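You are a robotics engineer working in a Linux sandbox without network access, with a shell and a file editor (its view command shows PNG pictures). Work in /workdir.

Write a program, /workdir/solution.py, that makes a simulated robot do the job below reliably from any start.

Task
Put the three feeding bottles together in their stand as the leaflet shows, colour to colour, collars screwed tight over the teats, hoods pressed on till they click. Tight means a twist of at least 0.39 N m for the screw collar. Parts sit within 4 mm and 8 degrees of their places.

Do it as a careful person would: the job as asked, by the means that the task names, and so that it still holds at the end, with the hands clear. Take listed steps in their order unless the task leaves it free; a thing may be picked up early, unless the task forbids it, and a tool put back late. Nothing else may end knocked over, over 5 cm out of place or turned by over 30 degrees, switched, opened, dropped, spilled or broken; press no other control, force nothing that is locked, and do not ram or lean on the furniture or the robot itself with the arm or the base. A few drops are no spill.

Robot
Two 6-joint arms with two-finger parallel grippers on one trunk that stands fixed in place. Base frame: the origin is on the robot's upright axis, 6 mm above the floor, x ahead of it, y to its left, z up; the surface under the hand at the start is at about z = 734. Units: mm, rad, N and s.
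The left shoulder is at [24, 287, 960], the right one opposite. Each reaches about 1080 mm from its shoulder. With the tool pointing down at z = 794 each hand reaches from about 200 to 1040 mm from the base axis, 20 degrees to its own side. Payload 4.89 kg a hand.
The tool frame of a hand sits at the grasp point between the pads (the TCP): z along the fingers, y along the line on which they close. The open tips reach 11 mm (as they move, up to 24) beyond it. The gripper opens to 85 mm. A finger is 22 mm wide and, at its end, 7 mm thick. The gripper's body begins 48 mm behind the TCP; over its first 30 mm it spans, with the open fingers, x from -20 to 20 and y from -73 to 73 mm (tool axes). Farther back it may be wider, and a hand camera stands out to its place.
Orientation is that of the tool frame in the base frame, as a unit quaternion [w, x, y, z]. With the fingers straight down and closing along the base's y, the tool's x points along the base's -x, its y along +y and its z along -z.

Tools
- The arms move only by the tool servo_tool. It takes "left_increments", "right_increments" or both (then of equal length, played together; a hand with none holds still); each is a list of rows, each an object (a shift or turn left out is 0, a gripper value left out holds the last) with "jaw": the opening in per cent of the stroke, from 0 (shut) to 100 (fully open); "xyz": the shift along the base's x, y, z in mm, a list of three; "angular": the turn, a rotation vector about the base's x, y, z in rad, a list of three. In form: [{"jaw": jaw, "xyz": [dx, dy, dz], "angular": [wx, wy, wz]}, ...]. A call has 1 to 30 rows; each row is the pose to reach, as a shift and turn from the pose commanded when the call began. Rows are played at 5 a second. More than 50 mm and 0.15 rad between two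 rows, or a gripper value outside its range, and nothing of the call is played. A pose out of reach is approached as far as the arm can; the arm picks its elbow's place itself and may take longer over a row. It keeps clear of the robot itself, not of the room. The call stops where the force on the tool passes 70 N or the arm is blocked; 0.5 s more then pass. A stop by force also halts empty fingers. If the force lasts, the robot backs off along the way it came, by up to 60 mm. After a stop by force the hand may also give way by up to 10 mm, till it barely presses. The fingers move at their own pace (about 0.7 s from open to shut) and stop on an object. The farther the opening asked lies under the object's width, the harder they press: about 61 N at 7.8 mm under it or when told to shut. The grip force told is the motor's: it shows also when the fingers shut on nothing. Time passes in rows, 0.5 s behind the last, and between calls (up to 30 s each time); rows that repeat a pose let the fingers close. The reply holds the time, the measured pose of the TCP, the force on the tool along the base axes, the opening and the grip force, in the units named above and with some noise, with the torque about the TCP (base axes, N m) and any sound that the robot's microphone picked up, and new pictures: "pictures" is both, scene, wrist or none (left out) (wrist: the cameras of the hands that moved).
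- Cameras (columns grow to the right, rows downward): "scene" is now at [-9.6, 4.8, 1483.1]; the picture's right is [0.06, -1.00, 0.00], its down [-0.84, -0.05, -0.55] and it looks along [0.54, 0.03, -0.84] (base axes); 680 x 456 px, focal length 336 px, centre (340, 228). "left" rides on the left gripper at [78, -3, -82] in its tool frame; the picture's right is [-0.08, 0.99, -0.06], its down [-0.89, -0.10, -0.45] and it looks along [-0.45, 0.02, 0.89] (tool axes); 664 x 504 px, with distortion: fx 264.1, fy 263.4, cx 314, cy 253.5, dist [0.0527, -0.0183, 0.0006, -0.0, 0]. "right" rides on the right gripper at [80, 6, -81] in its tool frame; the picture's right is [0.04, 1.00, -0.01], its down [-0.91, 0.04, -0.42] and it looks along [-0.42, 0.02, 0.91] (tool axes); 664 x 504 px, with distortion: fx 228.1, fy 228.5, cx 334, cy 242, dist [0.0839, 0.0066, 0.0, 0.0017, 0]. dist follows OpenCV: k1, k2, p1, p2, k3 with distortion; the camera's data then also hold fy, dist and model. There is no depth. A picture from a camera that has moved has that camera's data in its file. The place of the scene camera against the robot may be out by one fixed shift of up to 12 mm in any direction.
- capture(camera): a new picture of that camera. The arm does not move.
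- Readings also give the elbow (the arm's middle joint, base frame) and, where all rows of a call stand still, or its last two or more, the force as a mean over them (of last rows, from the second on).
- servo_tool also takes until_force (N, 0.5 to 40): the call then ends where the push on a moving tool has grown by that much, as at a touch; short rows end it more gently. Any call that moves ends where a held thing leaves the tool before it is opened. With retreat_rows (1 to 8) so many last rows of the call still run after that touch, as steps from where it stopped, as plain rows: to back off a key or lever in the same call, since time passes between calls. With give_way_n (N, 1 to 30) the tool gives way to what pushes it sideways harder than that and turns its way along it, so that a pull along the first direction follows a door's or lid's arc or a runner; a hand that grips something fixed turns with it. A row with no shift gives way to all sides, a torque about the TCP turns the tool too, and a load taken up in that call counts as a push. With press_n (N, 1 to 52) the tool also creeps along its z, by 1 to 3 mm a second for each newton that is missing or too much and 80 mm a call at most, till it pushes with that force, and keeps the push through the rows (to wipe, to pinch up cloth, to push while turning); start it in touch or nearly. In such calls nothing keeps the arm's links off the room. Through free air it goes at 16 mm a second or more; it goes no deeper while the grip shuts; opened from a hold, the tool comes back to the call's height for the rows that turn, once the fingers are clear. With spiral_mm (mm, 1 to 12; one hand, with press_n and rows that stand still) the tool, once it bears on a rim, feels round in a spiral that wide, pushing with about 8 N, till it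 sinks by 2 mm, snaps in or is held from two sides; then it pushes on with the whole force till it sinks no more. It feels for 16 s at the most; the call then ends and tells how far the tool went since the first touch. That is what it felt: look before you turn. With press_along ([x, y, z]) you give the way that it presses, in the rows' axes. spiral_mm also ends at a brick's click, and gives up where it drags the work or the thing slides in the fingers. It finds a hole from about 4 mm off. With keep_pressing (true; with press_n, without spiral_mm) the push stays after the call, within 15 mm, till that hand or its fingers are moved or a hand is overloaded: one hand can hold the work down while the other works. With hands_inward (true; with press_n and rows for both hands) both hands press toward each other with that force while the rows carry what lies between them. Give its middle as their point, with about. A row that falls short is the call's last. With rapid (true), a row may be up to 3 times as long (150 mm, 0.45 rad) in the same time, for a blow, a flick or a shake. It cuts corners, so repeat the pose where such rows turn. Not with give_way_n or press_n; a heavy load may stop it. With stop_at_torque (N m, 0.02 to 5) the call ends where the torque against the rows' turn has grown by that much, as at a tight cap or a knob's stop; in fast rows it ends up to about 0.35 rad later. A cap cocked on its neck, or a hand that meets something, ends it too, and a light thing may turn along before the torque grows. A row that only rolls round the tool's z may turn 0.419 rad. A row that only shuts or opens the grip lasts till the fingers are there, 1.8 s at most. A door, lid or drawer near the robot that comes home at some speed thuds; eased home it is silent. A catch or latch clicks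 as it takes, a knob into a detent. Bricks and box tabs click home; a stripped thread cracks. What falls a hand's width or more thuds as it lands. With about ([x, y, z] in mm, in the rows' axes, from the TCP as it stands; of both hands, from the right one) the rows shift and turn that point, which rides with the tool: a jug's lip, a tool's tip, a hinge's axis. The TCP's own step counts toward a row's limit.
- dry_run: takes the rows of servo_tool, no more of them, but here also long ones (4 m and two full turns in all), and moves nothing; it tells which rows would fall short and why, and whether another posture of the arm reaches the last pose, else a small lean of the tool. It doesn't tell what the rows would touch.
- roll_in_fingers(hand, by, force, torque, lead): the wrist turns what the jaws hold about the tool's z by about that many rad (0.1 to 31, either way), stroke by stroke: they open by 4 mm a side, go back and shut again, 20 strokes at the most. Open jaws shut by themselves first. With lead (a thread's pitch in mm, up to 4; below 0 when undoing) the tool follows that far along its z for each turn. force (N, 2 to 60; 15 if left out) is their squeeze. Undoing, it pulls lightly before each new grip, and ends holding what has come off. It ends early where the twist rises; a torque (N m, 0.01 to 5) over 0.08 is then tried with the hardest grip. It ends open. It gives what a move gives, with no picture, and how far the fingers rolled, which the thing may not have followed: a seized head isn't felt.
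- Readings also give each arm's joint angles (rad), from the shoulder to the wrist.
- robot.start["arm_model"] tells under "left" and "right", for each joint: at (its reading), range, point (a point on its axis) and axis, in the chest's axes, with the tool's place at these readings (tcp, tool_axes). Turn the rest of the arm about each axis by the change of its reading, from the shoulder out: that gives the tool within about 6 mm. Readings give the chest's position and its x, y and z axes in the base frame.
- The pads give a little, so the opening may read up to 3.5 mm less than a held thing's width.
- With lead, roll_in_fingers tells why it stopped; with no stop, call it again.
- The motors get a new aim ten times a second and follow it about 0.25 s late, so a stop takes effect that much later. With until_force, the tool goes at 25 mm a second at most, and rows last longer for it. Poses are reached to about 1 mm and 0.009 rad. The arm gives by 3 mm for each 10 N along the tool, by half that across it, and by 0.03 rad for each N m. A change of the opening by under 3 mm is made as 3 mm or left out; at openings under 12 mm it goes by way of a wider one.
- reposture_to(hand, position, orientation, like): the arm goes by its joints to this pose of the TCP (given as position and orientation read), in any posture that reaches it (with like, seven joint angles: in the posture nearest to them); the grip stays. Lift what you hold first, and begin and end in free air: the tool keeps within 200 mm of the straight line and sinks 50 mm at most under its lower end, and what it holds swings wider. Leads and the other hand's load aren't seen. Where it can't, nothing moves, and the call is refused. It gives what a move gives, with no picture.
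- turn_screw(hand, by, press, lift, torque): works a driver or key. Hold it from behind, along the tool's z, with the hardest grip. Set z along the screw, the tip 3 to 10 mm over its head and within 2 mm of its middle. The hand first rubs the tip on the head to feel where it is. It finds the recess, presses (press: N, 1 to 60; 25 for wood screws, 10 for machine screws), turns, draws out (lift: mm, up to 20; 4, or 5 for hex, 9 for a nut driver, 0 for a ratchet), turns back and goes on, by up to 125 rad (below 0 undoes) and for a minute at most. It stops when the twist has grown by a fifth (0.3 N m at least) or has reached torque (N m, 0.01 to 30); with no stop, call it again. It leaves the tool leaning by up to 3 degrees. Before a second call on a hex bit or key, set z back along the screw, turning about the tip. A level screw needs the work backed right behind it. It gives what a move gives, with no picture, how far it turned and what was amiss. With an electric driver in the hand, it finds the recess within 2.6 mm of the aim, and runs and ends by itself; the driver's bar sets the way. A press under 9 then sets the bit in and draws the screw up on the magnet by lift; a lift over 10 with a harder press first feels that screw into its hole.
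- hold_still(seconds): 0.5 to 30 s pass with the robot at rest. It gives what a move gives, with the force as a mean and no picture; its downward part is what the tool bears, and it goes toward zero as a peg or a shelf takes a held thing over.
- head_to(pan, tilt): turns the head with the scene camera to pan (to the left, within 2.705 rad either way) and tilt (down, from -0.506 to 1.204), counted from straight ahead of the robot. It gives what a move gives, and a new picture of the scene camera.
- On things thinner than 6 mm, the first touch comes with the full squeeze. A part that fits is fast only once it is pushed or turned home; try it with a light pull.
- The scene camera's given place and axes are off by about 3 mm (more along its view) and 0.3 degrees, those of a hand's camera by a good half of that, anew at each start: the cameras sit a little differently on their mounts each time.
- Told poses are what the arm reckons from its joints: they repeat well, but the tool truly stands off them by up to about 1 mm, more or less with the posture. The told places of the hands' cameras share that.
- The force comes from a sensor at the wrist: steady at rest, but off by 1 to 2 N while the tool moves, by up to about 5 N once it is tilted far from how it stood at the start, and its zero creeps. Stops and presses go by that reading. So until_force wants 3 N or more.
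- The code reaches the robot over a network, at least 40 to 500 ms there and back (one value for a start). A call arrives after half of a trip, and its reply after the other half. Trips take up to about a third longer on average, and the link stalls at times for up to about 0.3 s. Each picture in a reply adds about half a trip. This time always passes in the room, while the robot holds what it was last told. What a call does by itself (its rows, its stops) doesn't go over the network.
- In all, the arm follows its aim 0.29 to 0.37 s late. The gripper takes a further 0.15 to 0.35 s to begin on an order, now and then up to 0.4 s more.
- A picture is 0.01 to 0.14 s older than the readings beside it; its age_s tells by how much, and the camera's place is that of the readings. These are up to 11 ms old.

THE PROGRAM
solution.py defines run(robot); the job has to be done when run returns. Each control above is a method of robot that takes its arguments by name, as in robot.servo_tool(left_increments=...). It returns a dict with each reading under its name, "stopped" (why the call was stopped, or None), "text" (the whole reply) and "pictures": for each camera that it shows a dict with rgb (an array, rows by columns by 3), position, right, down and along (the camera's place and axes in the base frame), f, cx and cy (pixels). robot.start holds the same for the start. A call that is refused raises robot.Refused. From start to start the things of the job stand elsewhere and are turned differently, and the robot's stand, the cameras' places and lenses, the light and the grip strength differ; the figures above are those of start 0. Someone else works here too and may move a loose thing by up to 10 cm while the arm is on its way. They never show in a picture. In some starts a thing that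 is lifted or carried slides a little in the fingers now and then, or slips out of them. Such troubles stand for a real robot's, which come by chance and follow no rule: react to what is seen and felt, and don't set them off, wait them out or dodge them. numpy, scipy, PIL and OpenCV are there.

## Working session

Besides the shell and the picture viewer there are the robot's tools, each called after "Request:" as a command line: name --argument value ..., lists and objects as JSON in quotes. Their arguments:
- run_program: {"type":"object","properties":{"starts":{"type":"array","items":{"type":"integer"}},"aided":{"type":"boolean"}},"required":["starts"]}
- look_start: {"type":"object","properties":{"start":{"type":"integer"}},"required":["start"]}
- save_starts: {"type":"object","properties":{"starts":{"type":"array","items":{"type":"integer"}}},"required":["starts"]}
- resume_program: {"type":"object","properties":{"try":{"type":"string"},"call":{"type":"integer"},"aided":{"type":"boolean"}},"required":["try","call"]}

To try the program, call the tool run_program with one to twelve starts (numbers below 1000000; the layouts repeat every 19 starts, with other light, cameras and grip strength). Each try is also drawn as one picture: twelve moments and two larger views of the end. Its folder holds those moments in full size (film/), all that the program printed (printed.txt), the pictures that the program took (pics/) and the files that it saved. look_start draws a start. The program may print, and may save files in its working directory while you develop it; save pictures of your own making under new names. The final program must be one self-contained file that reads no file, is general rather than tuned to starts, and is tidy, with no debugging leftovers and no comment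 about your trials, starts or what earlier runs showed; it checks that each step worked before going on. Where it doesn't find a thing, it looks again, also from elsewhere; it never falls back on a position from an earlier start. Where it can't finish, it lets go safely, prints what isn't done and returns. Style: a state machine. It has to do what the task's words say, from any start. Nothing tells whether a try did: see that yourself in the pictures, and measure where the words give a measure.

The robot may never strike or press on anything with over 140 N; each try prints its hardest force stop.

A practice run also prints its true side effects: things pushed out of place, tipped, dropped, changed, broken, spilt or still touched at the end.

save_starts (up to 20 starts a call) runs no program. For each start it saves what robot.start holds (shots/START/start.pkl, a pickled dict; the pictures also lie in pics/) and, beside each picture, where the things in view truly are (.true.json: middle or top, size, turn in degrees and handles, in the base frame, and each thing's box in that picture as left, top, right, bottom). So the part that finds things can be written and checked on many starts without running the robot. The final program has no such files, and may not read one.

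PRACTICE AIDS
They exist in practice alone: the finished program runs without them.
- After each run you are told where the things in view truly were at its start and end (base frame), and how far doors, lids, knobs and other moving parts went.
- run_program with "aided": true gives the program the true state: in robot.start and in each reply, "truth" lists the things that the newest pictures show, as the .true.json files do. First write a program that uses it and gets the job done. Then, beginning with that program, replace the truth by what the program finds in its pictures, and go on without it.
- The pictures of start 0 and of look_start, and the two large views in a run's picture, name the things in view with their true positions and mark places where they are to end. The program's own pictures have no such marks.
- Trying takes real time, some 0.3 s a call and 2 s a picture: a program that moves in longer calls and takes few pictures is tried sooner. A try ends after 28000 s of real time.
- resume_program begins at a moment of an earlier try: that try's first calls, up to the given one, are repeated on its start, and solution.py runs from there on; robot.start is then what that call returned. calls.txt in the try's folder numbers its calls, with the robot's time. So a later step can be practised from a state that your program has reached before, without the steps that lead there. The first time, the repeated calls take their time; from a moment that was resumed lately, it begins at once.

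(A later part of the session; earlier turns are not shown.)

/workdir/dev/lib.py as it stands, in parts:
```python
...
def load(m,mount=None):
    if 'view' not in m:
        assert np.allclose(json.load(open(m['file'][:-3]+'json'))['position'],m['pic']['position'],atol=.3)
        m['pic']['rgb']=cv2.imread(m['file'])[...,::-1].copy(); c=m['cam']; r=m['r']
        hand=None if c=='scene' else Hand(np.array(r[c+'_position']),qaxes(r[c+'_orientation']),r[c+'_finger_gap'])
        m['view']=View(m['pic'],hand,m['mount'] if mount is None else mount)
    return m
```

```bash
cd /workdir && cat solution.py | tail -80 && cat runs/026_start416/exp.txt
```

```text
import numpy as np
def run(robot):
    s=robot.start
    h=max(('left','right'),key=lambda h:s[h+'_position'][2]); o='left' if h=='right' else 'right'
    f=open('exp.txt','w')
    def R(r): return (r[h+'_torque'][2], r[o+'_torque'][2], r[h+'_joint angles'][6])
    def still(n):
        a=np.array([R(robot.servo_tool(**{h+'_increments':[{'xyz':[0,0,0]}]})) for _ in range(n)]); return a
    def show(tag,a): print(tag,'j7 %.3f'%a[:,2].mean(),'mean %.2f'%a[:,0].mean(),a[:,0].tolist(),'holder %.2f'%a[:,1].mean(),a[:,1].tolist(),file=f,flush=True)
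    show('servo',still(8))
    show('hold.5',np.array([R(robot.hold_still(seconds=.5)) for _ in range(6)]))
    show('hold3',np.array([R(robot.hold_still(seconds=3)) for _ in range(4)]))
    print(robot.hold_still(seconds=1)['text'],file=f)
    for k in range(14):
        robot.servo_tool(**{h+'_increments':[{'angular':[0,0,-.015]}]*3}); show('fw %.3f'%(.015*(k+1)),still(6))
    for k in range(30):
        robot.servo_tool(**{h+'_increments':[{'angular':[0,0,.02]}]*3}); show('bk %.3f'%(.21-.02*(k+1)),still(6))
servo j7 1.376 mean 0.36 [0.46, 0.43, 0.24, 0.28, 0.38, 0.6, 0.42, 0.04] holder 0.12 [0.06, 0.01, 0.23, 0.23, 0.07, -0.09, 0.09, 0.37]
hold.5 j7 1.374 mean 0.17 [0.13, 0.32, 0.2, 0.43, 0.11, -0.18] holder 0.27 [0.27, 0.12, 0.28, 0.01, 0.36, 0.61]
hold3 j7 1.373 mean 0.02 [-0.22, 0.37, -0.04, -0.03] holder 0.53 [0.8, 0.18, 0.46, 0.69]
time: 954.2
left_position: [476.7, -177.1, 861.9]
left_orientation: [-0.001, -0.293, 0.956, 0.002]
left_contact_force: [-0.1, -0.1, 0.1]
left_mean force: [0.96, -0.26, 0.39]
left_torque: [0.13, -0.46, 0.3]
left_finger_gap: 55.9
left_gripper_force: 90.1
left_joint angles: [0.777, 0.691, 0.0, 1.367, 2.051, 1.573, 1.372]
left_elbow: [248.0, 224.9, 1288.2]
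right_position: [467.5, -175.7, 813.1]
right_orientation: [0.512, 0.074, 0.854, -0.052]
right_contact_force: [-0.9, -3.2, -0.2]
right_mean force: [-2.42, -2.89, 0.5]
right_torque: [0.02, 0.47, 0.14]
right_finger_gap: 55.6
right_gripper_force: 90.1
right_joint angles: [0.567, 0.873, 0.0, 2.435, 4.246, 2.222, 0.403]
right_elbow: [331.1, -239.0, 1233.0]
chest position: [-0.1, -0.1, 960.1]
chest axes: [[1.0, 0.0, 0.0], [0.0, 1.0, 0.0], [0.0, 0.0, 1.0]]
head pan, tilt: [0.0, 0.949]
fw 0.015 j7 1.364 mean 0.31 [0.15, 0.58, 0.4, 0.56, 0.16, 0.02] holder 0.13 [0.31, -0.08, -0.01, -0.13, 0.31, 0.37]
fw 0.030 j7 1.351 mean 0.46 [0.23, 0.54, 0.48, 0.56, 0.8, 0.13] holder -0.06 [0.21, -0.12, -0.15, -0.17, -0.49, 0.33]
fw 0.045 j7 1.334 mean 0.30 [0.47, 0.37, 0.36, 0.15, 0.31, 0.16] holder 0.14 [-0.01, 0.02, 0.03, 0.29, 0.19, 0.29]
fw 0.060 j7 1.319 mean 0.33 [0.2, 0.41, 0.51, 0.27, 0.56, 0.03] holder 0.09 [0.26, -0.04, -0.16, 0.16, -0.12, 0.41]
fw 0.075 j7 1.304 mean 0.17 [0.18, 0.09, -0.03, 0.11, 0.28, 0.36] holder 0.26 [0.23, 0.41, 0.43, 0.28, 0.13, 0.07]
fw 0.090 j7 1.288 mean 0.18 [0.21, 0.39, -0.18, 0.4, -0.07, 0.34] holder 0.23 [0.19, 0.02, 0.67, -0.04, 0.49, 0.06]
fw 0.105 j7 1.273 mean 0.25 [0.14, -0.02, 0.74, -0.25, 0.32, 0.56] holder 0.23 [0.4, 0.58, -0.28, 0.75, 0.1, -0.19]
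fw 0.120 j7 1.253 mean 0.16 [0.66, -0.28, 0.37, -0.33, -0.16, 0.72] holder 0.23 [-0.31, 0.7, 0.09, 0.67, 0.63, -0.37]
fw 0.135 j7 1.244 mean 0.11 [-0.28, 0.08, -0.03, -0.05, 0.72, 0.25] holder 0.37 [0.85, 0.39, 0.51, 0.49, -0.26, 0.22]
fw 0.150 j7 1.238 mean 0.52 [0.64, 0.45, 0.66, 0.52, 0.3, 0.56] holder -0.08 [-0.23, -0.07, -0.16, 0.0, 0.16, -0.16]
fw 0.165 j7 1.228 mean 0.67 [0.52, 0.74, 0.65, 0.84, 0.7, 0.6] holder -0.21 [-0.07, -0.18, -0.24, -0.38, -0.3, -0.11]
fw 0.180 j7 1.213 mean 0.65 [0.72, 0.55, 0.51, 0.94, 0.28, 0.91] holder -0.14 [-0.32, -0.03, -0.04, -0.41, 0.29, -0.36]
fw 0.195 j7 1.195 mean 0.59 [0.77, 0.75, 0.98, 0.54, 0.29, 0.22] holder -0.08 [-0.23, -0.24, -0.42, -0.01, 0.24, 0.18]
fw 0.210 j7 1.181 mean 0.99 [1.01, 1.42, 1.06, 0.75, 0.77, 0.93] holder -0.60 [-0.6, -1.03, -0.69, -0.41, -0.37, -0.5]
bk 0.190 j7 1.190 mean 0.53 [0.44, 0.67, 0.6, 0.52, 0.43, 0.51] holder -0.11 [-0.07, -0.24, -0.13, -0.08, -0.01, -0.11]
bk 0.170 j7 1.203 mean -0.25 [-0.69, -0.13, -0.28, 0.16, -0.12, -0.45] holder 0.75 [1.31, 0.52, 0.79, 0.33, 0.54, 0.99]
bk 0.150 j7 1.215 mean 0.16 [0.13, 0.06, 0.14, 0.3, 0.52, -0.18] holder 0.29 [0.28, 0.35, 0.3, 0.18, -0.06, 0.72]
bk 0.130 j7 1.235 mean -0.07 [-0.07, -0.63, -0.14, 0.01, 0.1, 0.3] holder 0.49 [0.43, 1.04, 0.56, 0.42, 0.36, 0.13]
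bk 0.110 j7 1.256 mean -0.25 [-0.42, -0.18, -0.39, -0.17, -0.04, -0.32] holder 0.70 [0.86, 0.6, 0.79, 0.61, 0.61, 0.74]
bk 0.090 j7 1.272 mean -0.16 [-0.21, -0.43, 0.03, -0.22, -0.01, -0.14] holder 0.62 [0.69, 0.86, 0.4, 0.71, 0.41, 0.65]
bk 0.070 j7 1.290 mean -0.16 [-0.53, -0.38, -0.03, -0.57, 0.46, 0.1] holder 0.57 [0.93, 0.83, 0.53, 1.03, -0.16, 0.24]
bk 0.050 j7 1.316 mean -0.07 [-0.26, -0.09, -0.07, -0.03, 0.04, -0.04] holder 0.51 [0.71, 0.59, 0.4, 0.47, 0.46, 0.45]
bk 0.030 j7 1.335 mean -0.04 [-0.07, -0.02, -0.03, -0.03, -0.04, -0.02] holder 0.43 [0.48, 0.51, 0.49, 0.4, 0.33, 0.4]
bk 0.010 j7 1.360 mean -0.02 [0.0, -0.04, -0.06, -0.04, 0.02, -0.01] holder 0.41 [0.35, 0.43, 0.51, 0.48, 0.32, 0.39]
bk -0.010 j7 1.377 mean -0.02 [-0.06, -0.02, 0.08, -0.08, -0.08, 0.02] holder 0.48 [0.58, 0.48, 0.36, 0.48, 0.61, 0.39]
bk -0.030 j7 1.401 mean -0.07 [-0.02, -0.07, -0.07, -0.1, -0.06, -0.09] holder 0.57 [0.49, 0.55, 0.53, 0.48, 0.63, 0.72]
bk -0.050 j7 1.419 mean -0.01 [-0.04, -0.04, -0.03, 0.02, 0.03, 0.02] holder 0.43 [0.46, 0.46, 0.41, 0.42, 0.37, 0.43]
bk -0.070 j7 1.437 mean -0.03 [-0.07, -0.04, -0.08, -0.01, -0.01, 0.01] holder 0.51 [0.64, 0.64, 0.48, 0.4, 0.46, 0.44]
bk -0.090 j7 1.459 mean 0.01 [0.03, 0.04, -0.01, 0.01, 0.0, -0.02] holder 0.39 [0.52, 0.31, 0.36, 0.35, 0.32, 0.47]
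bk -0.110 j7 1.480 mean -0.04 [-0.04, -0.02, 0.01, -0.08, -0.08, -0.03] holder 0.46 [0.29, 0.47, 0.39, 0.6, 0.61, 0.38]
bk -0.130 j7 1.497 mean -0.03 [0.01, -0.03, 0.0, -0.06, -0.04, -0.07] holder 0.54 [0.45, 0.59, 0.62, 0.56, 0.51, 0.49]
bk -0.150 j7 1.517 mean -0.02 [0.03, -0.05, -0.02, 0.02, -0.04, -0.07] holder 0.48 [0.39, 0.45, 0.5, 0.43, 0.57, 0.53]
bk -0.170 j7 1.539 mean -0.01 [0.1, -0.07, -0.04, -0.05, -0.06, 0.06] holder 0.48 [0.29, 0.7, 0.34, 0.51, 0.6, 0.45]
bk -0.190 j7 1.557 mean -0.04 [-0.07, 0.01, -0.08, -0.03, 0.0, -0.06] holder 0.50 [0.48, 0.57, 0.51, 0.39, 0.54, 0.53]
bk -0.210 j7 1.576 mean -0.04 [-0.07, -0.01, -0.08, -0.01, -0.06, -0.01] holder 0.53 [0.57, 0.42, 0.63, 0.46, 0.47, 0.6]
bk -0.230 j7 1.600 mean -0.02 [0.0, -0.02, 0.0, -0.05, 0.01, -0.07] holder 0.51 [0.43, 0.45, 0.58, 0.58, 0.4, 0.63]
bk -0.250 j7 1.618 mean -0.01 [-0.06, -0.01, 0.02, 0.03, 0.0, -0.05] holder 0.48 [0.62, 0.47, 0.37, 0.44, 0.35, 0.65]
bk -0.270 j7 1.641 mean -0.04 [-0.03, -0.02, -0.04, -0.04, 0.01, -0.1] holder 0.52 [0.53, 0.49, 0.53, 0.61, 0.32, 0.64]
bk -0.290 j7 1.656 mean -0.02 [0.02, -0.06, 0.02, -0.05, -0.03, -0.03] holder 0.47 [0.36, 0.62, 0.34, 0.55, 0.48, 0.44]
bk -0.310 j7 1.682 mean 0.00 [0.03, -0.07, 0.09, -0.06, 0.05, -0.02] holder 0.46 [0.33, 0.54, 0.25, 0.66, 0.41, 0.57]
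bk -0.330 j7 1.698 mean 0.04 [0.02, 0.03, 0.04, 0.05, 0.04, 0.04] holder 0.34 [0.37, 0.27, 0.4, 0.27, 0.29, 0.42]
bk -0.350 j7 1.718 mean -0.05 [-0.03, -0.08, -0.07, 0.03, 0.03, -0.2] holder 0.50 [0.54, 0.52, 0.62, 0.26, 0.44, 0.64]
bk -0.370 j7 1.739 mean -0.05 [0.03, 0.03, -0.05, 0.01, -0.16, -0.13] holder 0.50 [0.24, 0.44, 0.61, 0.4, 0.7, 0.61]
bk -0.390 j7 1.757 mean -0.07 [-0.15, -0.13, 0.01, -0.05, 0.02, -0.15] holder 0.57 [0.62, 0.69, 0.45, 0.44, 0.46, 0.76]
```

```bash
cd /workdir && cat src/00_head.py src/40_arm.py && cat dev/footer.py dev/build.sh
```

```text
"""Assemble three feeding bottles in their stand with two arms.

The job runs as a state machine (class Job). In the leaflet's order it sets the bottles
into their wells, lays the teats on, screws the collars down, tightens each one while the
other hand holds the bottle, and presses the hoods on. Units: mm, rad, N and N m.
"""
from collections import Counter
from dataclasses import dataclass, field, replace
from enum import Enum, auto
from itertools import product, takewhile

import cv2
import numpy as np
from numpy.lib.stride_tricks import sliding_window_view
from scipy.spatial.transform import Rotation

UP = np.array([0.0, 0.0, 1.0])
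TABLE_GUESS = 740.0
FULL_GAP, FINGER_HALF_WIDTH = 85.0, 11.0

# Hues in degrees, once the grey of the room is balanced out.
HUES = {"pink": -8.0, "blue": -152.0, "green": 118.0, "amber": 34.0}
COLOURS = ("pink", "blue", "green")

# The stand at scale 1, in its own frame. The scale of the set is measured.
STAND_HALF = np.array([140.0, 46.0])
STAND_HEIGHT = 28.0
WELL_X = {"pink": -90.0, "blue": 0.0, "green": 90.0}
WELL_Y, WELL_RADIUS = 5.0, 28.3
DOT_Y, DOT_RADIUS = -35.5, 7.0

# The tilts, in degrees, at which each kind of part can come to rest.
RESTING_TILTS = {"bottle": (0, 90, 180), "teat": (0, 52, 113), "collar": (0, 90, 180), "hood": (0, 90, 180)}

# At scale 1, the heights on which a part can come to rest: the table, the stand and a bottle's neck.
RESTING_HEIGHTS = (0.0, STAND_HEIGHT, 101.0)

# The leaflet's steps, and at scale 1 how high over the table each one leaves a part's foot.
STEPS = ("bottle", "teat", "collar", "tighten", "hood", "click")
FOOT_HEIGHT = {"bottle": 6.0, "teat": 95.3, "collar": 96.5, "tighten": 89.7, "hood": 108.5, "click": 107.0}
PART_OF = {"tighten": "collar", "click": "hood"}

# The steps whose parts a part has to be centred on.
CENTRED_ON = {"bottle": (), "teat": ("bottle",), "collar": ("bottle", "teat"), "hood": ("tighten",)}

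# How far a part that rests flat, or leans on something, may stray from a guess: a shift and a turn.
RESTING, LEANING = (5, 5, 0, 0, 0, 0.2), (5, 5, 5, 0.2, 0.2, 0.2)

# About how far a hand's camera sits off its told place, in the same form.
MOUNT_ERROR = (2, 2, 3, 0.004, 0.004, 0.004)

# The ways in which a part can slide between the pads, in the same form: along the fingers, across them, and round.
SLIDES = np.array([(0, 0, 4, 0, 0, 0), (4, 0, 0, 0, 0, 0), (0, 0, 0, 0, 0.08, 0)])

PITCH_RANGE = np.radians([-62.0, 40.0])

# Ways to hold a bottle from the side: the hand's pitch in degrees, and at scale 1 its height over the table.
HOLDS = ((-74, 53), (-68, 53), (-62, 53), (56, 54), (62, 58), (62, 64), (66, 64))
THREAD_PITCH, MOST_TURN = 3.0, 28.0
TIGHT, TIGHT_ENOUGH = 0.6, 0.5

# How often a step may fail before its bottle is left and the others are finished.
MOST_SETBACKS = 8


class Setback(Exception):
    """A step did not go as planned."""


def unit(v):
    return v / np.maximum(np.linalg.norm(v, axis=-1, keepdims=True), 1e-9)


def heading(angle):
    """The level unit vector, or vectors, at this angle from the x axis."""
    return np.stack([np.cos(angle), np.sin(angle), np.zeros_like(angle)], axis=-1)


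def wrap(angle):
    return (angle + np.pi) % (2 * np.pi) - np.pi


def at_height(point, z):
    return np.array([point[0], point[1], z])


def level_distance(a, b):
    return float(np.hypot(a[0] - b[0], a[1] - b[1]))


def on_table(point):
    """Whether a point lies in the area ahead of the robot where things are looked for."""
    return 180 < point[0] < 1050 and abs(point[1]) < 780


def box_distance(beyond):
    """The signed distance from a box, given how far a point lies beyond each pair of its faces."""
    return np.linalg.norm(np.maximum(beyond, 0), axis=-1) + np.minimum(beyond.max(axis=-1), 0)


def first(items):
    return items[0]


# ---------------------------------------------------------------- moving an arm

class Arm:
    """One arm: its moves, its grip, its camera and the part that it carries.

    Rows count from the commanded pose, which differs from the measured one under load, so it is kept as aim.
    """

    def __init__(self, robot, side, readings):
        self.robot, self.side, self.readings = robot, side, readings
        self.linkage = Linkage(np.add(readings["arm_model"][side]["point"][0], readings["chest position"]))
        self.mount_error = np.zeros(6)
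        self.aim = self.hand
        self.load = None
        self.heard_snap = self.leant = False

    def reading(self, name):
        return np.array(self.readings[f"{self.side}_{name}"], float)

    @property
    def hand(self):
        axes = Rotation.from_quat(np.roll(self.reading("orientation"), -1)).as_matrix().T
        return Hand(self.reading("position"), axes, float(np.clip(self.reading("finger_gap"), 0, FULL_GAP)))

    @property
    def twist(self):
        """The torque on the tool about the upright."""
        return float(self.reading("torque")[2])

    def servo(self, rows, **options):
        """Play rows. Returns whether the call ended early. A move may be stopped only by a touch or twist asked for."""
        reply = self.robot.servo_tool(**{f"{self.side}_increments": rows}, **options)
        self.readings.update(reply)
        stopped, fell_short = reply["stopped"] or "", "out of reach" in reply["text"]
        self.keep_aim(rows[-1], stopped or fell_short or "press_n" in options)
        self.leant = "leant on" in reply["text"]
        sounds = [line for line in reply["text"].splitlines() if "heard" in line]
        self.heard_snap |= any("snap" in line or "click" in line for line in sounds)
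        self.check_load()
        asked = options.keys() & {"until_force", "stop_at_torque", "press_n"} and "left the tool" not in stopped
        if stopped and not asked and "jaw" not in rows[0]:
            raise Setback(f"the {self.side} arm {stopped}")
        return bool(stopped) or fell_short

    def check_load(self):
        """Raise a Setback if the load is gone, going by two readings."""
        if self.load is not None and not self.grips(self.load):
            self.readings.update(self.robot.hold_still(seconds=0.5))
            if not self.grips(self.load):
                self.load = None
                raise Setback("a part slipped out of the fingers")

    def keep_aim(self, row, cut_short):
        """Move the aim on by a call's last row. Where that isn't known to hold, the measured pose stands in."""
        turn = Rotation.from_rotvec(row.get("angular", np.zeros(3))).as_matrix()
        self.aim = Hand(self.aim.position + row.get("xyz", 0.0), self.aim.axes @ turn.T, self.hand.gap)
        free = "jaw" not in row and np.linalg.norm(self.reading("contact_force")) < 5
        if cut_short or free and np.linalg.norm(self.aim.position - self.hand.position) > 1.8:
            self.aim = self.hand

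    def rows_to(self, poses):
        return [{"xyz": (pose.position - self.aim.position).tolist(),
                 "angular": Rotation.from_matrix(pose.axes.T @ self.aim.axes).as_rotvec().tolist()} for pose in poses]

    def can_follow(self, poses):
        return "short" not in self.robot.dry_run(**{f"{self.side}_increments": self.rows_to(poses)})["text"]

    def follow(self, poses, **options):
        """Go through the poses in as few calls as may be. Returns whether a call ended early, which ends the move."""
        while poses:
            rows = list(takewhile(lambda row: np.linalg.norm(row["angular"]) < 2.9, self.rows_to(poses[:30])))
            if self.servo(rows, **options):
                return True
            poses = poses[len(rows):]
            if poses:
                poses = self.line(self.hand, poses[0]) + poses[1:]
        return False

    def line(self, start, goal, step=42.0):
        """Poses that lead straight to the goal, turning the way that the wrist's range allows."""
        begin, end = (np.array([*pose.position, self.linkage.unwound_yaw(pose), pose.pitch]) for pose in (start, goal))
        count = max(np.linalg.norm((end - begin)[:3]) / step, np.linalg.norm((end - begin)[3:]) / 0.135, 1)
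        return [Hand.at(pose[:3], *pose[3:], goal.gap) for pose in np.linspace(begin, end, int(np.ceil(count)) + 1)[1:]]

    def move(self, goal, step=42.0, **options):
        return self.follow(self.line(self.hand, goal, step), **options)

    def feel_to(self, goal, step=5.0):
        """Go slowly to the goal or to the first touch. Returns how much of the way is left."""
        self.move(goal, step, until_force=4.0 if step < 3 else 6.0)
        return float(np.linalg.norm(goal.position - self.hand.position))

    def press(self, force, rows, **options):
        self.servo([{"xyz": [0.0, 0.0, 0.0]}] * rows, press_n=force, press_along=[0.0, 0.0, -1.0], **options)

    def ease(self):
        """Take the push off whatever the tool bears on."""
        push = self.reading("contact_force")[2]
        if push > 5:
            self.servo([{"xyz": [0.0, 0.0, 0.3 * push]}])

    def grip(self, gap):
        rows = [{"jaw": float(np.clip(100 * gap / FULL_GAP, 0, 100))}]
        if all(self.servo(rows) for _ in range(3)):
            raise Setback(f"the {self.side} fingers keep being stopped")

    def grips(self, part):
        return self.reading("gripper_force") > 1.5 and self.hand.gap > 0.6 * part.radius

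    def open_to(self, gap):
        self.load = None
        if abs(self.hand.gap - gap) > 2.5:
            self.grip(gap)

    def look(self):
        self.servo([{"xyz": [0.0, 0.0, 0.0]}], pictures="wrist")
        return View(self.readings["pictures"][self.side], self.hand, self.mount_error)

    def within_reach(self, hand):
        """The pose, shifted on its level towards the middle of the arm's range as far as need be."""
        out = (hand.position - self.linkage.base) * [1, 1, 0]
        way = 550 * unit(out) - out
        shifted = (hand.shifted(share * way) for share in np.linspace(0, 1, 40))
        return next((pose for pose in shifted if self.linkage.slack(pose) >= 0), hand)

    def take_up(self, part):
        """Note a part as gripped. Pads that hold it by its sides have centred it between them."""
        self.load = load = in_hand(part, self.hand)
        if not crosswise(load):
            self.load = replace(load, foot=load.foot * [1, 0, 1], axis=unit(load.axis * [1, 0, 1]))

    def spheres(self, hand):
        load = [] if self.load is None else [carried(self.load, hand).spheres()]
        return np.vstack([self.linkage.spheres(hand), *load])




# ======== dev footer: logging only ========
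import pickle as _pk, time as _tm, traceback as _tb
np.set_printoptions(precision=1, suppress=True, linewidth=220)
_LOG = open('log.txt', 'w'); _G = {'n': 0, 'truth': None, 't': 0, 'rec': []}
_NAME = {'bottle': 'feeding bottle', 'teat': 'latex teat', 'collar': 'screw collar', 'hood': 'teat hood'}
def _log(*a): print(_G['n'], 't%.0f' % _G['t'], *a, file=_LOG, flush=True)
def _err(part):
    T = [t for t in _G['truth'] or [] if t['name'] == _NAME[part.kind]]
    if not T: return ''
    t = min(T, key=lambda t: np.linalg.norm(t['centre'] - part.middle))
    return 'ERR %s truetilt %s' % (part.middle - t['centre'], t['tilt'])
def _ps(p): return 'None' if p is None else '%s %s %s tilt %.1f %s' % (p.colour, p.kind, p.middle, np.degrees(p.tilt), _err(p))
def _rel():
    T = _G['truth'] or []
    return [(c['centre'][:2], (c['yaw'] - b['yaw']) % 360) for c in T for b in T if c['name'] == 'screw collar' and b['name'] == 'feeding bottle' and level_distance(c['centre'], b['centre']) < 8]
class _Proxy:
    def __init__(s, r): s.r = r; s.start = r.start; s.Refused = r.Refused; s.hook = None
    def __getattr__(s, name):
        def call(**k):
            if s.hook:
                r = s.hook(name, k)
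                if r is not None: return r
            _G['n'] += 1
            try: r = getattr(s.r, name)(**k)
            except s.Refused as e: _log('  REFUSED', name, e); raise
            _G['t'] = r.get('time', _G['t'])
            if r.get('pictures') and r.get('truth') is not None: _G['truth'] = r['truth']
            _G['rec'].append((name, k, {**r, 'pictures': {c: {a: b for a, b in p.items() if a != 'rgb'} for c, p in (r.get('pictures') or {}).items()}}))
            ex = [l[:110] for l in r['text'].split('\n') if not l.startswith(('time', 'left_', 'right_', 'chest', 'head pan', 'truth')) and 'joints allow' not in l]
            ex = ['TOUCH' if 'changed by as much' in l else l for l in ex]
            h = 'left' if 'left_increments' in k else 'right'
            o = {a: b for a, b in k.items() if 'increments' not in a and a != 'press_along'}; rows = k.get(h + '_increments', [])
            if name == 'servo_tool': _log('   .', h[0], len(rows), 'jaw' * ('jaw' in rows[0]), o or '', np.array(r[h + '_position']), 'F', np.array(r[h + '_contact_force']), 'Tz', r[h + '_torque'][2], 'g', r[h + '_finger_gap'], r[h + '_gripper_force'], 'j7', r[h + '_joint angles'][6], *ex)
            else: _log('   .', name, *ex)
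            return r
        return call
def _wrap(owner, name, after):
    f = owner[name] if isinstance(owner, dict) else owner.__dict__[name]
    static = isinstance(f, staticmethod); g = f.__func__ if static else f
    def w(*a, **k):
        r = g(*a, **k); after(r, *a); return r
    if isinstance(owner, dict): owner[name] = w
    else: setattr(owner, name, staticmethod(w) if static else w)
def _state(name):
    f = getattr(Job, name)
    def w(self):
        if name != 'choose': _log('==', name.upper(), self.step, self.colour, self.arm.side)
        try: return f(self)
        except Setback as e: _log('!! SETBACK', e); raise
    w.__name__ = name; setattr(Job, name, w)
for _s in State: _state(_s.name.lower())
_wrap(globals(), 'fit_outlines', lambda r, *a: _G.update(share=round(r[1], 2)))
_wrap(Job, 'calibrate', lambda r, s, arm, *a: _log('calib', arm.side, _G['share'], s.bench.stand.foot, '%.3f' % s.bench.stand.scale, arm.mount_error[:3], [(t['centre'], t['foot_top_z'], round(t['size'][0] / 280, 3)) for t in _G['truth'] or [] if 'stand' in t['name']]))
_wrap(globals(), 'find_parts', lambda r, w, views, *a: [_log('found', _ps(p), '%.2f' % likeness(p, views)) for p in r[0]] + [_log('found', len(r[0]), 'of', len(w), r[1])])
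_wrap(globals(), 'closest_pose', lambda r, p, views, *a: _log('pose', _ps(r), r and '%.2f' % PartModel(r).fit(views, [.01] * 6, (2,))[1]))
_wrap(globals(), 'seen_in_hand', lambda r, l, v: _log('inhand', r and (r.foot - l.foot, 'pitch %.1f' % np.degrees(upright_pitch(r)), _err(carried(r, v.hand)), '%.2f' % fit_in_hand(r, v, SLIDES[0], 0.0, (2,))[0])))
_wrap(globals(), 'has_slid', lambda r, l, v: _log('slid', r, _G['share'], _err(carried(l, v.hand))))
_wrap(Job, 'locate', lambda r, p, *a: _log('locate', _ps(r), 'shift', r.foot - p.foot, _G['share']))
_wrap(Job, 'close_on', lambda r, s, arm, p: _log('gripped', 'pitch %.0f' % np.degrees(arm.hand.pitch), arm.hand.gap, arm.load.foot, arm.load.axis))
_wrap(Job, 'track_stand', lambda r, s, v: _log('stand', s.bench.stand.foot, _G['share']))
_wrap(Job, 'lower_in', lambda r, s, arm, goal: _log('lowered', r, arm.hand.position - goal.position, 'snap' * arm.heard_snap))
_wrap(Job, 'screw', lambda r, *a: _log('TWIST %.2f' % r))
_wrap(Job, 'progress_seen', lambda r, s, c, *a: _log('progress', c, s.bench.progress[c], '->', r[0], r[1] and (r[1].foot - s.bench.stand.well(c))[:2]))
_wrap(Job, 'plan_screwing', lambda p, s: _log('plan', p and (p.holder.side, np.degrees([p.hold.yaw, p.hold.pitch, p.yaw]), p.stroke)))
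_wrap(Job, 'nip_up', lambda r, arm, rest: (arm.look() if _G['truth'] else 0, _log('nip %.2f' % r, _rel())))
_wrap(Job, 'measure_collar', lambda r, *a: _log('relyaw', _rel()))
def run(robot):
    p = _Proxy(robot); t0 = _tm.process_time(); _G['truth'] = robot.start.get('truth')
    try:
        job = Job(p)
        if '_inject' in globals(): p.hook = _inject(job, p)
        job.run()
    except Exception:
        _log(_tb.format_exc()); print(_tb.format_exc()[-600:])
    finally:
        _log('cpu', round(_tm.process_time() - t0), 'TRUTH', [(t['name'][-6:], t['centre'], t['tilt'], t['foot_top_z']) for t in _G['truth'] or []])
        _pk.dump({a.side: a.mount_error for a in job.arms}, open('job.pkl', 'wb'))
        _pk.dump(({k: v for k, v in robot.start.items() if k != 'pictures'}, _G['rec']), open('rec.pkl', 'wb'))
#!/bin/bash
# build.sh [dev|inject|final]
cd /workdir; python3 - <<'P'
import glob
open('dev/sol.py','w').write('\n\n\n'.join(open(f).read().strip('\n') for f in sorted(glob.glob('src/*.py')))+'\n')
P
case "$1" in
 dev) cat dev/sol.py dev/footer.py > solution.py;;
 inject) cat dev/sol.py dev/footer.py dev/inject.py > solution.py;;
 final) cp dev/sol.py solution.py;;
esac
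python3 -m py_compile dev/sol.py; awk 'length>120{print "LONG",FILENAME,FNR}' src/*.py
```

```bash
cd /workdir && ls runs/025_start416 runs/026_start416 && cat runs/025_start416/printed.txt | head && ls runs | tail -30 && cat dev/audit.py && sed -n 335,360p runs/025_start416/calls.txt
```

```text
runs/025_start416:
calls.txt
film
film.png
job.pkl
log.txt
pics
printed.txt
rec.pkl
solution.py

runs/026_start416:
calls.txt
exp.txt
film
film.png
printed.txt
solution.py
Done.
023_start23
023_start249
023_start25
023_start271
023_start391
024_start412
024_start413
024_start414
024_start415
024_start416
024_start417
024_start418
024_start419
024_start421
024_start425
024_start426
024_start427
025_start416
025_start417
025_start419
025_start504
025_start505
025_start506
025_start507
025_start508
025_start509
025_start510
025_start511
025_start512
026_start416
import sys,glob,re
for d in sorted(sum((glob.glob(f'/workdir/runs/{r}_start*') for r in sys.argv[1:]),[])):
    L=open(d+'/log.txt').read().split('\n'); o=[]
    tw=[l.split()[-1] for l in L if 'TWIST' in l]; snaps=sum(l.count('snap') for l in L if 'heard' in l)
    fin=[re.search(r'\[(.*)\]',l) for l in L if 'progress' in l][-3:]
    off=max([sum(float(x)**2 for x in m[1].split())**.5 for m in fin if m],default=-1)
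    step=''
    for i,l in enumerate(L):
        n=l.split(' ')[0]
        if '== ' in l: step=l.split()[4]
        if 'SETBACK' in l: o.append(n+':'+l.split('SETBACK')[1][:44])
        if 'spiral' in l: o.append(n+':spiral '+step)
        if 'lowered False' in l: o.append(n+':'+l.split(' ',2)[2])
        for k in('slid True','== SET_DOWN','== CENTRE','== MAKE','leant','out of reach','blocked','REFUSED','thud','crack','Traceback'):
            if k in l and 'dry_run' not in l: o.append(n+':'+k)
        if 'inhand' in l:
            m=re.search(r'array\(\[(.*?)\]\), .pitch (.*?).,',l)
            if not m: o.append(n+':inhand None'); continue
            v=[float(x) for x in m[1].split(',')]
            if abs(v[0])>1.8 or abs(v[1])>1.5 or abs(v[2])>3.5 or abs(float(m[2]))>3: o.append(f'{n}:{step} slid {v} {m[2]}')
    print(d.split('/')[-1],tw,'snaps',snaps,'off %.1f'%off,'; '.join(o[:14]))
335 853.4 s servo_tool
336 856.1 s servo_tool
337 862.5 s servo_tool
338 865.1 s servo_tool
339 868.5 s servo_tool
340 871.1 s servo_tool
341 877.5 s servo_tool
342 879.0 s servo_tool
343 882.4 s servo_tool
344 884.9 s servo_tool
345 891.3 s servo_tool
346 892.9 s servo_tool
347 896.2 s servo_tool
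348 898.7 s servo_tool
349 906.7 s servo_tool
350 909.1 s servo_tool
351 912.5 s servo_tool
352 914.9 s servo_tool
353 916.1 s servo_tool
354 917.9 s servo_tool
355 919.5 s servo_tool
356 921.1 s servo_tool
357 922.7 s servo_tool
358 925.1 s servo_tool
359 926.3 s servo_tool
360 928.1 s servo_tool
```

```bash
cd /workdir && grep -n -E "^(34[0-9]|35[0-9]|36[0-2]) " runs/025_start416/log.txt | cut -c1-220; python3 - <<'P'
import json,glob
f=sorted(glob.glob('/workdir/shots/0/pics/*.true.json'))[0]
print(json.dumps(json.load(open(f)))[:1500])
P
grep -h -E "nip |relyaw" runs/0{10,11,12,13,14,15,16,17,18,19,20}_*/log.txt 2>/dev/null | grep -v "\[\]" | head -20 | cut -c1-220
```

```text
474:340 t871    . l 1 jaw  [ 476.9 -176.5  859.5] F [0.4 0.1 0.6] Tz -0.02 g 55.9 93.1 j7 1.4
475:341 t878    . l 27  {'stop_at_torque': 0.3} [ 476.7 -176.9  858.3] F [0.1 1.2 2.3] Tz 0.07 g 55.9 92.5 j7 -0.202
476:342 t879    . l 1 jaw  [ 477.2 -177.1  857.6] F [ 1.5  0.6 -0.6] Tz -0.02 g 69.7 0.0 j7 -0.197
477:343 t882    . l 12  {'stop_at_torque': 0.2} [ 477.1 -177.2  861.1] F [ 0.2 -0.3 -0.1] Tz 0.01 g 69.7 0.1 j7 1.401
478:344 t885    . l 1 jaw  [ 476.5 -176.8  861.6] F [-0.2  1.   1. ] Tz 0.02 g 55.9 91.8 j7 1.401
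479:345 t891    . l 27  {'stop_at_torque': 0.3} [ 476.8 -176.5  860.6] F [-0.8  1.8  2.6] Tz 0.05 g 55.9 92.1 j7 -0.201
480:346 t893    . l 1 jaw  [ 476.8 -177.1  860.1] F [0.9 0.1 0.4] Tz -0.01 g 69.7 0.0 j7 -0.197
481:347 t896    . l 12  {'stop_at_torque': 0.2} [ 477.1 -177.1  862. ] F [ 0.3 -0.1 -0.2] Tz 0.0 g 69.7 0.0 j7 1.401
482:348 t899    . l 1 jaw  [ 476.8 -176.7  862.1] F [-0.4  0.5  2.3] Tz -0.04 g 55.9 91.7 j7 1.4
483:349 t907    . l 27  {'stop_at_torque': 0.3} [ 476.3 -176.4  860.7] F [-0.6  5.  13.9] Tz 0.13 g 55.9 91.9 j7 -0.199
484:350 t909    . l 1 jaw  [ 476.2 -176.3  860.9] F [ 0.5 -0.1 -0.3] Tz 0.0 g 69.7 0.0 j7 -0.202
485:351 t912    . l 12  {'stop_at_torque': 0.2} [ 477.  -177.2  861.5] F [ 0.2 -0.4  0.1] Tz 0.0 g 69.7 0.0 j7 1.401
486:352 t915    . l 1 jaw  [ 476.8 -176.6  861.7] F [-0.1 -1.2 -0.4] Tz 0.18 g 55.9 91.7 j7 1.401
487:353 t916    . l 27  {'stop_at_torque': 0.3} [ 477.1 -177.1  861.7] F [-1.2  2.2 -0.1] Tz -0.26 g 55.9 92.1 j7 1.395 stopped in row 3 (left hand): the torque grew by the amount asked; the commanded pose is now the mea
488:354 t918    . l 4   [ 477.  -177.3  862.1] F [ 0.1 -1.8  0.9] Tz 0.62 g 55.9 91.8 j7 1.381
489:355 t920    . l 3   [ 477.  -177.2  862.1] F [ 3.  -4.3  1. ] Tz 1.06 g 55.9 91.3 j7 1.379
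490:355 t920 nip 0.61 []
491:356 t921    . l 1 jaw  [ 477.  -177.2  862.1] F [ 0.2 -0.1 -0.3] Tz 0.01 g 69.9 0.1 j7 1.37
492:356 t921 TWIST 0.61
493:357 t923    . l 3   [ 476.7 -177.2  902.1] F [ 0.1 -0.1 -0.4] Tz 0.0 g 69.9 0.4 j7 1.37
494:358 t925    . l 7   [ 541.3 -187.6  941.6] F [-0.2 -0.5  0. ] Tz 0.0 g 69.9 0.1 j7 0.546
495:359 t926    . l 1  {'pictures': 'wrist'} [ 541.3 -187.5  941.8] F [-0.3 -0.5  0.3] Tz 0.0 g 69.9 0.0 j7 0.548
496:360 t928    . l 3   [ 476.3 -176.4  942.5] F [ 0.6 -0.4 -0.2] Tz 0.01 g 69.9 0.1 j7 0.597
497:361 t929    . l 1  {'pictures': 'wrist'} [ 476.3 -176.4  942.6] F [ 0.7 -0.1  0.1] Tz 0.0 g 69.9 0.1 j7 0.597
498:361 t929 locate blue collar [ 477.2 -177.3  847. ] tilt 0.0  shift [ 0.4 -0.8 -3.5] 0.74
499:361 t929 relyaw []
500:362 t934    . l 19   [ 419.1  560.  1062.4] F [ 0.4 -0.4 -0.3] Tz 0.01 g 69.9 0.1 j7 -0.728
{"time_s": 0.0, "things": [{"name": "bottle stand", "centre": [534.0, 12.0, 748.0], "size": [284.0, 93.0, 28.0], "yaw": 172.0, "tilt": 0, "foot_top_z": [734.0, 762.0], "box": [154, 60, 250, 267]}, {"name": "feeding bottle", "centre": [672.0, 296.0, 782.0], "size": [55.0, 53.0, 96.0], "yaw": -142.0, "tilt": 0, "foot_top_z": [734.0, 830.0], "box": [376, 228, 423, 279]}, {"name": "latex teat", "centre": [550.0, 357.0, 757.0], "size": [41.0, 40.0, 47.0], "yaw": -112.0, "tilt": 0, "foot_top_z": [734.0, 781.0], "box": [419, 155, 448, 182]}, {"name": "feeding bottle", "centre": [339.0, 105.0, 782.0], "size": [55.0, 53.0, 96.0], "yaw": 34.0, "tilt": 0, "foot_top_z": [734.0, 830.0], "box": [209, -20, 272, 37]}, {"name": "latex teat", "centre": [301.0, -246.0, 757.0], "size": [41.0, 40.0, 47.0], "yaw": 156.0, "tilt": 0, "foot_top_z": [734.0, 781.0]}, {"name": "feeding bottle", "centre": [439.0, 453.0, 782.0], "size": [55.0, 53.0, 96.0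], "yaw": -79.0, "tilt": 0, "foot_top_z": [734.0, 830.0], "box": [491, 42, 592, 102]}, {"name": "latex teat", "centre": [424.0, 200.0, 757.0], "size": [41.0, 40.0, 47.0], "yaw": -118.0, "tilt": 0, "foot_top_z": [734.0, 781.0], "box": [316, 65, 347, 102]}, {"name": "screw collar", "centre": [291.0, -327.0, 745.0], "size": [55.0, 53.0, 23.0], "yaw": -127.0, "tilt": 0, "foot_top_z": [734.0, 757.0]}, {"name": "teat hood", "centre": [617.0, 125.0, 757.0], "size": [54.0, 52.0, 47.0], "yaw": -6.0, "tilt": 0, "foot_top_z": [734.0, 780.0], "box": [276, 206, 309, 24
220 t505 relyaw [([624.0, -7.0], 75.0), ([534.0, 7.0], 112.0), ([441.0, 21.0], 159.0)]
300 t711 nip 0.87 [([625.0, -7.0], 316.0), ([534.0, 7.0], 112.0), ([442.0, 21.0], 159.0)]
306 t720 relyaw [([626.0, -6.0], 316.0), ([534.0, 7.0], 112.0), ([442.0, 21.0], 159.0)]
321 t764 relyaw [([625.0, -7.0], 316.0), ([535.0, 6.0], 112.0), ([442.0, 21.0], 159.0)]
365 t909 nip 1.06 [([626.0, -7.0], 317.0), ([536.0, 6.0], 10.0), ([442.0, 20.0], 159.0)]
371 t919 relyaw [([626.0, -7.0], 317.0), ([536.0, 7.0], 9.0), ([442.0, 20.0], 159.0)]
386 t960 relyaw [([626.0, -7.0], 317.0), ([535.0, 6.0], 9.0), ([444.0, 19.0], 159.0)]
443 t1128 nip 1.32 [([626.0, -7.0], 317.0), ([535.0, 6.0], 10.0), ([444.0, 16.0], 45.0)]
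449 t1138 relyaw [([626.0, -7.0], 317.0), ([535.0, 6.0], 10.0), ([444.0, 17.0], 45.0)]
259 t520 relyaw [([427.0, 3.0], 284.0), ([510.0, 4.0], 52.0), ([594.0, 5.0], 60.0)]
301 t635 nip 0.70 [([428.0, 2.0], 337.0), ([510.0, 4.0], 52.0), ([594.0, 5.0], 60.0)]
307 t642 relyaw [([428.0, 2.0], 337.0), ([510.0, 4.0], 52.0), ([594.0, 5.0], 60.0)]
322 t680 relyaw [([428.0, 2.0], 337.0), ([510.0, 4.0], 52.0), ([594.0, 5.0], 60.0)]
358 t786 nip 0.74 [([428.0, 2.0], 337.0), ([510.0, 3.0], 96.0), ([594.0, 5.0], 60.0)]
364 t794 relyaw [([428.0, 2.0], 337.0), ([510.0, 3.0], 97.0), ([594.0, 5.0], 60.0)]
379 t832 relyaw [([428.0, 2.0], 337.0), ([510.0, 3.0], 97.0), ([593.0, 4.0], 60.0)]
422 t951 nip 0.65 [([429.0, 2.0], 338.0), ([511.0, 3.0], 97.0), ([594.0, 4.0], 107.0)]
428 t959 relyaw [([429.0, 2.0], 338.0), ([511.0, 3.0], 97.0), ([594.0, 4.0], 106.0)]
254 t502 relyaw [([527.0, 116.0], 291.0), ([442.0, 112.0], 206.0), ([353.0, 110.0], 174.0)]
331 t667 nip 0.73 [([528.0, 116.0], 242.0), ([442.0, 112.0], 206.0), ([353.0, 110.0], 174.0)]
```

```bash
cd /workdir && cat > solution.py <<'P'
import numpy as np
def run(robot):
    s=robot.start
    h=max(('left','right'),key=lambda h:s[h+'_position'][2]); o='left' if h=='right' else 'right'
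    f=open('exp.txt','w'); P=np.array(s[h+'_position'][:2])
    def yaw(r):
        w,x,y,z=r[h+'_orientation']; return np.degrees(2*np.arctan2(y,x))
    def R(r): return (r[h+'_torque'][2], r[o+'_torque'][2], r[h+'_joint angles'][6], yaw(r), r[h+'_position'][2], r['time'])
    def still(n):
        return np.array([R(robot.servo_tool(**{h+'_increments':[{'xyz':[0,0,0]}]})) for _ in range(n)])
    def truth():
        r=robot.capture(camera=h); T=r['truth']
        g=lambda n:[(t['yaw'],t['centre'][2]) for t in T if t['name']==n and np.hypot(*(np.array(t['centre'][:2])-P))<12]
        c,b=g('screw collar'),g('feeding bottle')
        return 'collar',c,'bottle',b,'rel',(c[0][0]-b[0][0])%360 if c and b else None
    def show(tag,a): print(tag,'t%.0f j7 %.3f yaw %.1f z %.1f'%(a[-1,5],a[:,2].mean(),a[:,3].mean(),a[:,4].mean()),'mean %.2f sd %.2f'%(a[:,0].mean(),a[:,0].std()),*truth(),file=f,flush=True)
    show('start',still(6))
    robot.servo_tool(**{h+'_increments':[{'angular':[0,0,.04*k]} for k in range(1,8)]})
    show('back',still(6)); a=.28
    for k in range(28):
        r=robot.servo_tool(**{h+'_increments':[{'angular':[0,0,-.025]}]*2}); a-=.025
        A=still(6); show('fw %.3f first %.2f'%(-a,R(r)[0]),A)
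        if 'heard' in r['text']: print([l for l in r['text'].split('\n') if 'heard' in l],file=f)
        if A[:,0].mean()>1.2: break
    robot.servo_tool(**{h+'_increments':[{'jaw':82}]})
    show('open',still(3))
P
```

```text
(no output)
```

Request:
resume_program --try "025_start416" --call 355 --aided true

```text
start 416: the program ran to its end; ended at 1150 s after 204 calls; force stops 0; side effects: wr bottle blue is still touched; picture: runs/027_start416/film.png
truly, at the start (base frame, mm): bottle stand middle [472.0, -175.0, 757.0], turned -101.0 degrees; feeding bottle middle [550.0, 344.0, 792.0], turned 159.0 degrees; latex teat middle [628.0, 39.0, 766.0], turned -121.0 degrees; feeding bottle middle [578.0, 191.0, 792.0], turned 21.0 degrees; latex teat middle [507.0, 168.0, 766.0], turned -13.0 degrees; feeding bottle middle [696.0, 173.0, 792.0], turned 176.0 degrees; latex teat middle [680.0, -40.0, 766.0], turned 134.0 degrees; screw collar middle [563.0, -518.0, 754.0], turned 157.0 degrees; teat hood middle [554.0, 51.0, 766.0], turned 132.0 degrees; screw collar middle [421.0, 63.0, 754.0], turned -112.0 degrees; teat hood middle [636.0, -205.0, 766.0], turned 114.0 degrees; screw collar middle [462.0, -447.0, 754.0], turned -100.0 degrees; teat hood middle [625.0, -448.0, 766.0], turned -9.0 degrees; bottle leaflet middle [889.0, -4.0, 876.0], turned -84.0 degrees
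truly, at the end (base frame, mm): bottle stand middle [472.0, -176.0, 757.0], turned -101.0 degrees; feeding bottle middle [493.0, -84.0, 798.0], turned 124.0 degrees; latex teat middle [478.0, -177.0, 867.0], turned -119.0 degrees; feeding bottle middle [475.0, -177.0, 799.0], turned -11.0 degrees; latex teat middle [494.0, -84.0, 866.0], turned -40.0 degrees; feeding bottle middle [460.0, -269.0, 798.0], turned 135.0 degrees; latex teat middle [460.0, -269.0, 866.0], turned 108.0 degrees; screw collar middle [493.0, -84.0, 848.0], turned -22.0 degrees; teat hood middle [554.0, 51.0, 766.0], turned 132.0 degrees; screw collar middle [477.0, -177.0, 849.0], turned 24.0 degrees; teat hood middle [636.0, -205.0, 766.0], turned 114.0 degrees; screw collar middle [460.0, -269.0, 856.0], turned -36.0 degrees; teat hood middle [625.0, -448.0, 766.0], turned -9.0 degrees; bottle leaflet middle [889.0, -4.0, 876.0], turned -84.0 degrees
```

```bash
cd /workdir && cat runs/027_start416/exp.txt
```

```text
start t927 j7 1.377 yaw 214.4 z 861.8 mean 0.40 sd 0.12 collar [(26.0, 848.0)] bottle [(-20.0, 798.0)] rel 46.0
back t937 j7 1.648 yaw 229.8 z 861.7 mean 0.00 sd 0.05 collar [(42.0, 848.0)] bottle [(-18.0, 798.0)] rel 60.0
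fw -0.255 first -0.05 t946 j7 1.623 yaw 228.4 z 861.6 mean 0.02 sd 0.06 collar [(41.0, 848.0)] bottle [(-18.0, 798.0)] rel 59.0
fw -0.230 first 0.00 t955 j7 1.599 yaw 227.0 z 861.6 mean -0.01 sd 0.07 collar [(40.0, 848.0)] bottle [(-17.0, 798.0)] rel 57.0
fw -0.205 first -0.10 t964 j7 1.573 yaw 225.5 z 861.7 mean -0.03 sd 0.06 collar [(39.0, 848.0)] bottle [(-16.0, 798.0)] rel 55.0
fw -0.180 first -0.06 t973 j7 1.545 yaw 224.0 z 861.6 mean 0.01 sd 0.04 collar [(38.0, 848.0)] bottle [(-15.0, 798.0)] rel 53.0
fw -0.155 first -0.08 t982 j7 1.527 yaw 223.0 z 861.5 mean -0.00 sd 0.04 collar [(38.0, 848.0)] bottle [(-15.0, 798.0)] rel 53.0
fw -0.130 first -0.02 t991 j7 1.499 yaw 221.4 z 861.5 mean -0.00 sd 0.06 collar [(38.0, 848.0)] bottle [(-14.0, 799.0)] rel 52.0
fw -0.105 first -0.04 t1000 j7 1.474 yaw 219.9 z 861.5 mean -0.01 sd 0.05 collar [(37.0, 848.0)] bottle [(-13.0, 799.0)] rel 50.0
fw -0.080 first -0.06 t1009 j7 1.445 yaw 218.3 z 861.5 mean -0.00 sd 0.03 collar [(36.0, 848.0)] bottle [(-12.0, 799.0)] rel 48.0
fw -0.055 first 0.01 t1018 j7 1.428 yaw 217.2 z 861.5 mean -0.01 sd 0.04 collar [(36.0, 848.0)] bottle [(-12.0, 798.0)] rel 48.0
fw -0.030 first 0.03 t1027 j7 1.399 yaw 215.6 z 861.4 mean -0.02 sd 0.04 collar [(35.0, 848.0)] bottle [(-11.0, 798.0)] rel 46.0
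fw -0.005 first -0.01 t1036 j7 1.370 yaw 213.8 z 861.3 mean -0.02 sd 0.04 collar [(33.0, 848.0)] bottle [(-11.0, 798.0)] rel 44.0
fw 0.020 first -0.05 t1045 j7 1.349 yaw 212.8 z 861.3 mean -0.03 sd 0.04 collar [(32.0, 848.0)] bottle [(-11.0, 798.0)] rel 43.0
fw 0.045 first -0.06 t1054 j7 1.322 yaw 211.3 z 861.2 mean -0.03 sd 0.03 collar [(31.0, 848.0)] bottle [(-11.0, 798.0)] rel 42.0
fw 0.070 first 0.08 t1063 j7 1.299 yaw 209.8 z 861.3 mean -0.04 sd 0.04 collar [(30.0, 848.0)] bottle [(-11.0, 798.0)] rel 41.0
fw 0.095 first 0.07 t1072 j7 1.272 yaw 208.3 z 861.1 mean -0.02 sd 0.05 collar [(28.0, 848.0)] bottle [(-11.0, 798.0)] rel 39.0
fw 0.120 first 0.24 t1081 j7 1.250 yaw 207.1 z 861.4 mean 0.08 sd 0.25 collar [(27.0, 848.0)] bottle [(-11.0, 798.0)] rel 38.0
fw 0.145 first 0.58 t1090 j7 1.230 yaw 205.9 z 861.4 mean 0.16 sd 0.53 collar [(26.0, 848.0)] bottle [(-11.0, 799.0)] rel 37.0
fw 0.170 first -0.13 t1099 j7 1.212 yaw 204.9 z 861.6 mean 0.31 sd 0.26 collar [(25.0, 849.0)] bottle [(-11.0, 799.0)] rel 36.0
fw 0.195 first 0.13 t1108 j7 1.194 yaw 203.9 z 861.8 mean 0.51 sd 0.32 collar [(25.0, 849.0)] bottle [(-12.0, 799.0)] rel 37.0
fw 0.220 first 0.78 t1117 j7 1.175 yaw 202.8 z 861.9 mean 0.98 sd 0.26 collar [(24.0, 849.0)] bottle [(-13.0, 799.0)] rel 37.0
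fw 0.245 first 1.49 t1126 j7 1.157 yaw 201.7 z 861.8 mean 0.89 sd 0.17 collar [(23.0, 849.0)] bottle [(-13.0, 799.0)] rel 36.0
fw 0.270 first 1.12 t1135 j7 1.135 yaw 200.5 z 862.1 mean 1.16 sd 0.16 collar [(23.0, 849.0)] bottle [(-13.0, 799.0)] rel 36.0
fw 0.295 first 1.52 t1144 j7 1.112 yaw 199.1 z 862.2 mean 1.29 sd 0.09 collar [(22.0, 849.0)] bottle [(-13.0, 799.0)] rel 35.0
open t1150 j7 1.073 yaw 197.0 z 861.9 mean -0.01 sd 0.00 collar [(24.0, 849.0)] bottle [(-11.0, 799.0)] rel 35.0
```

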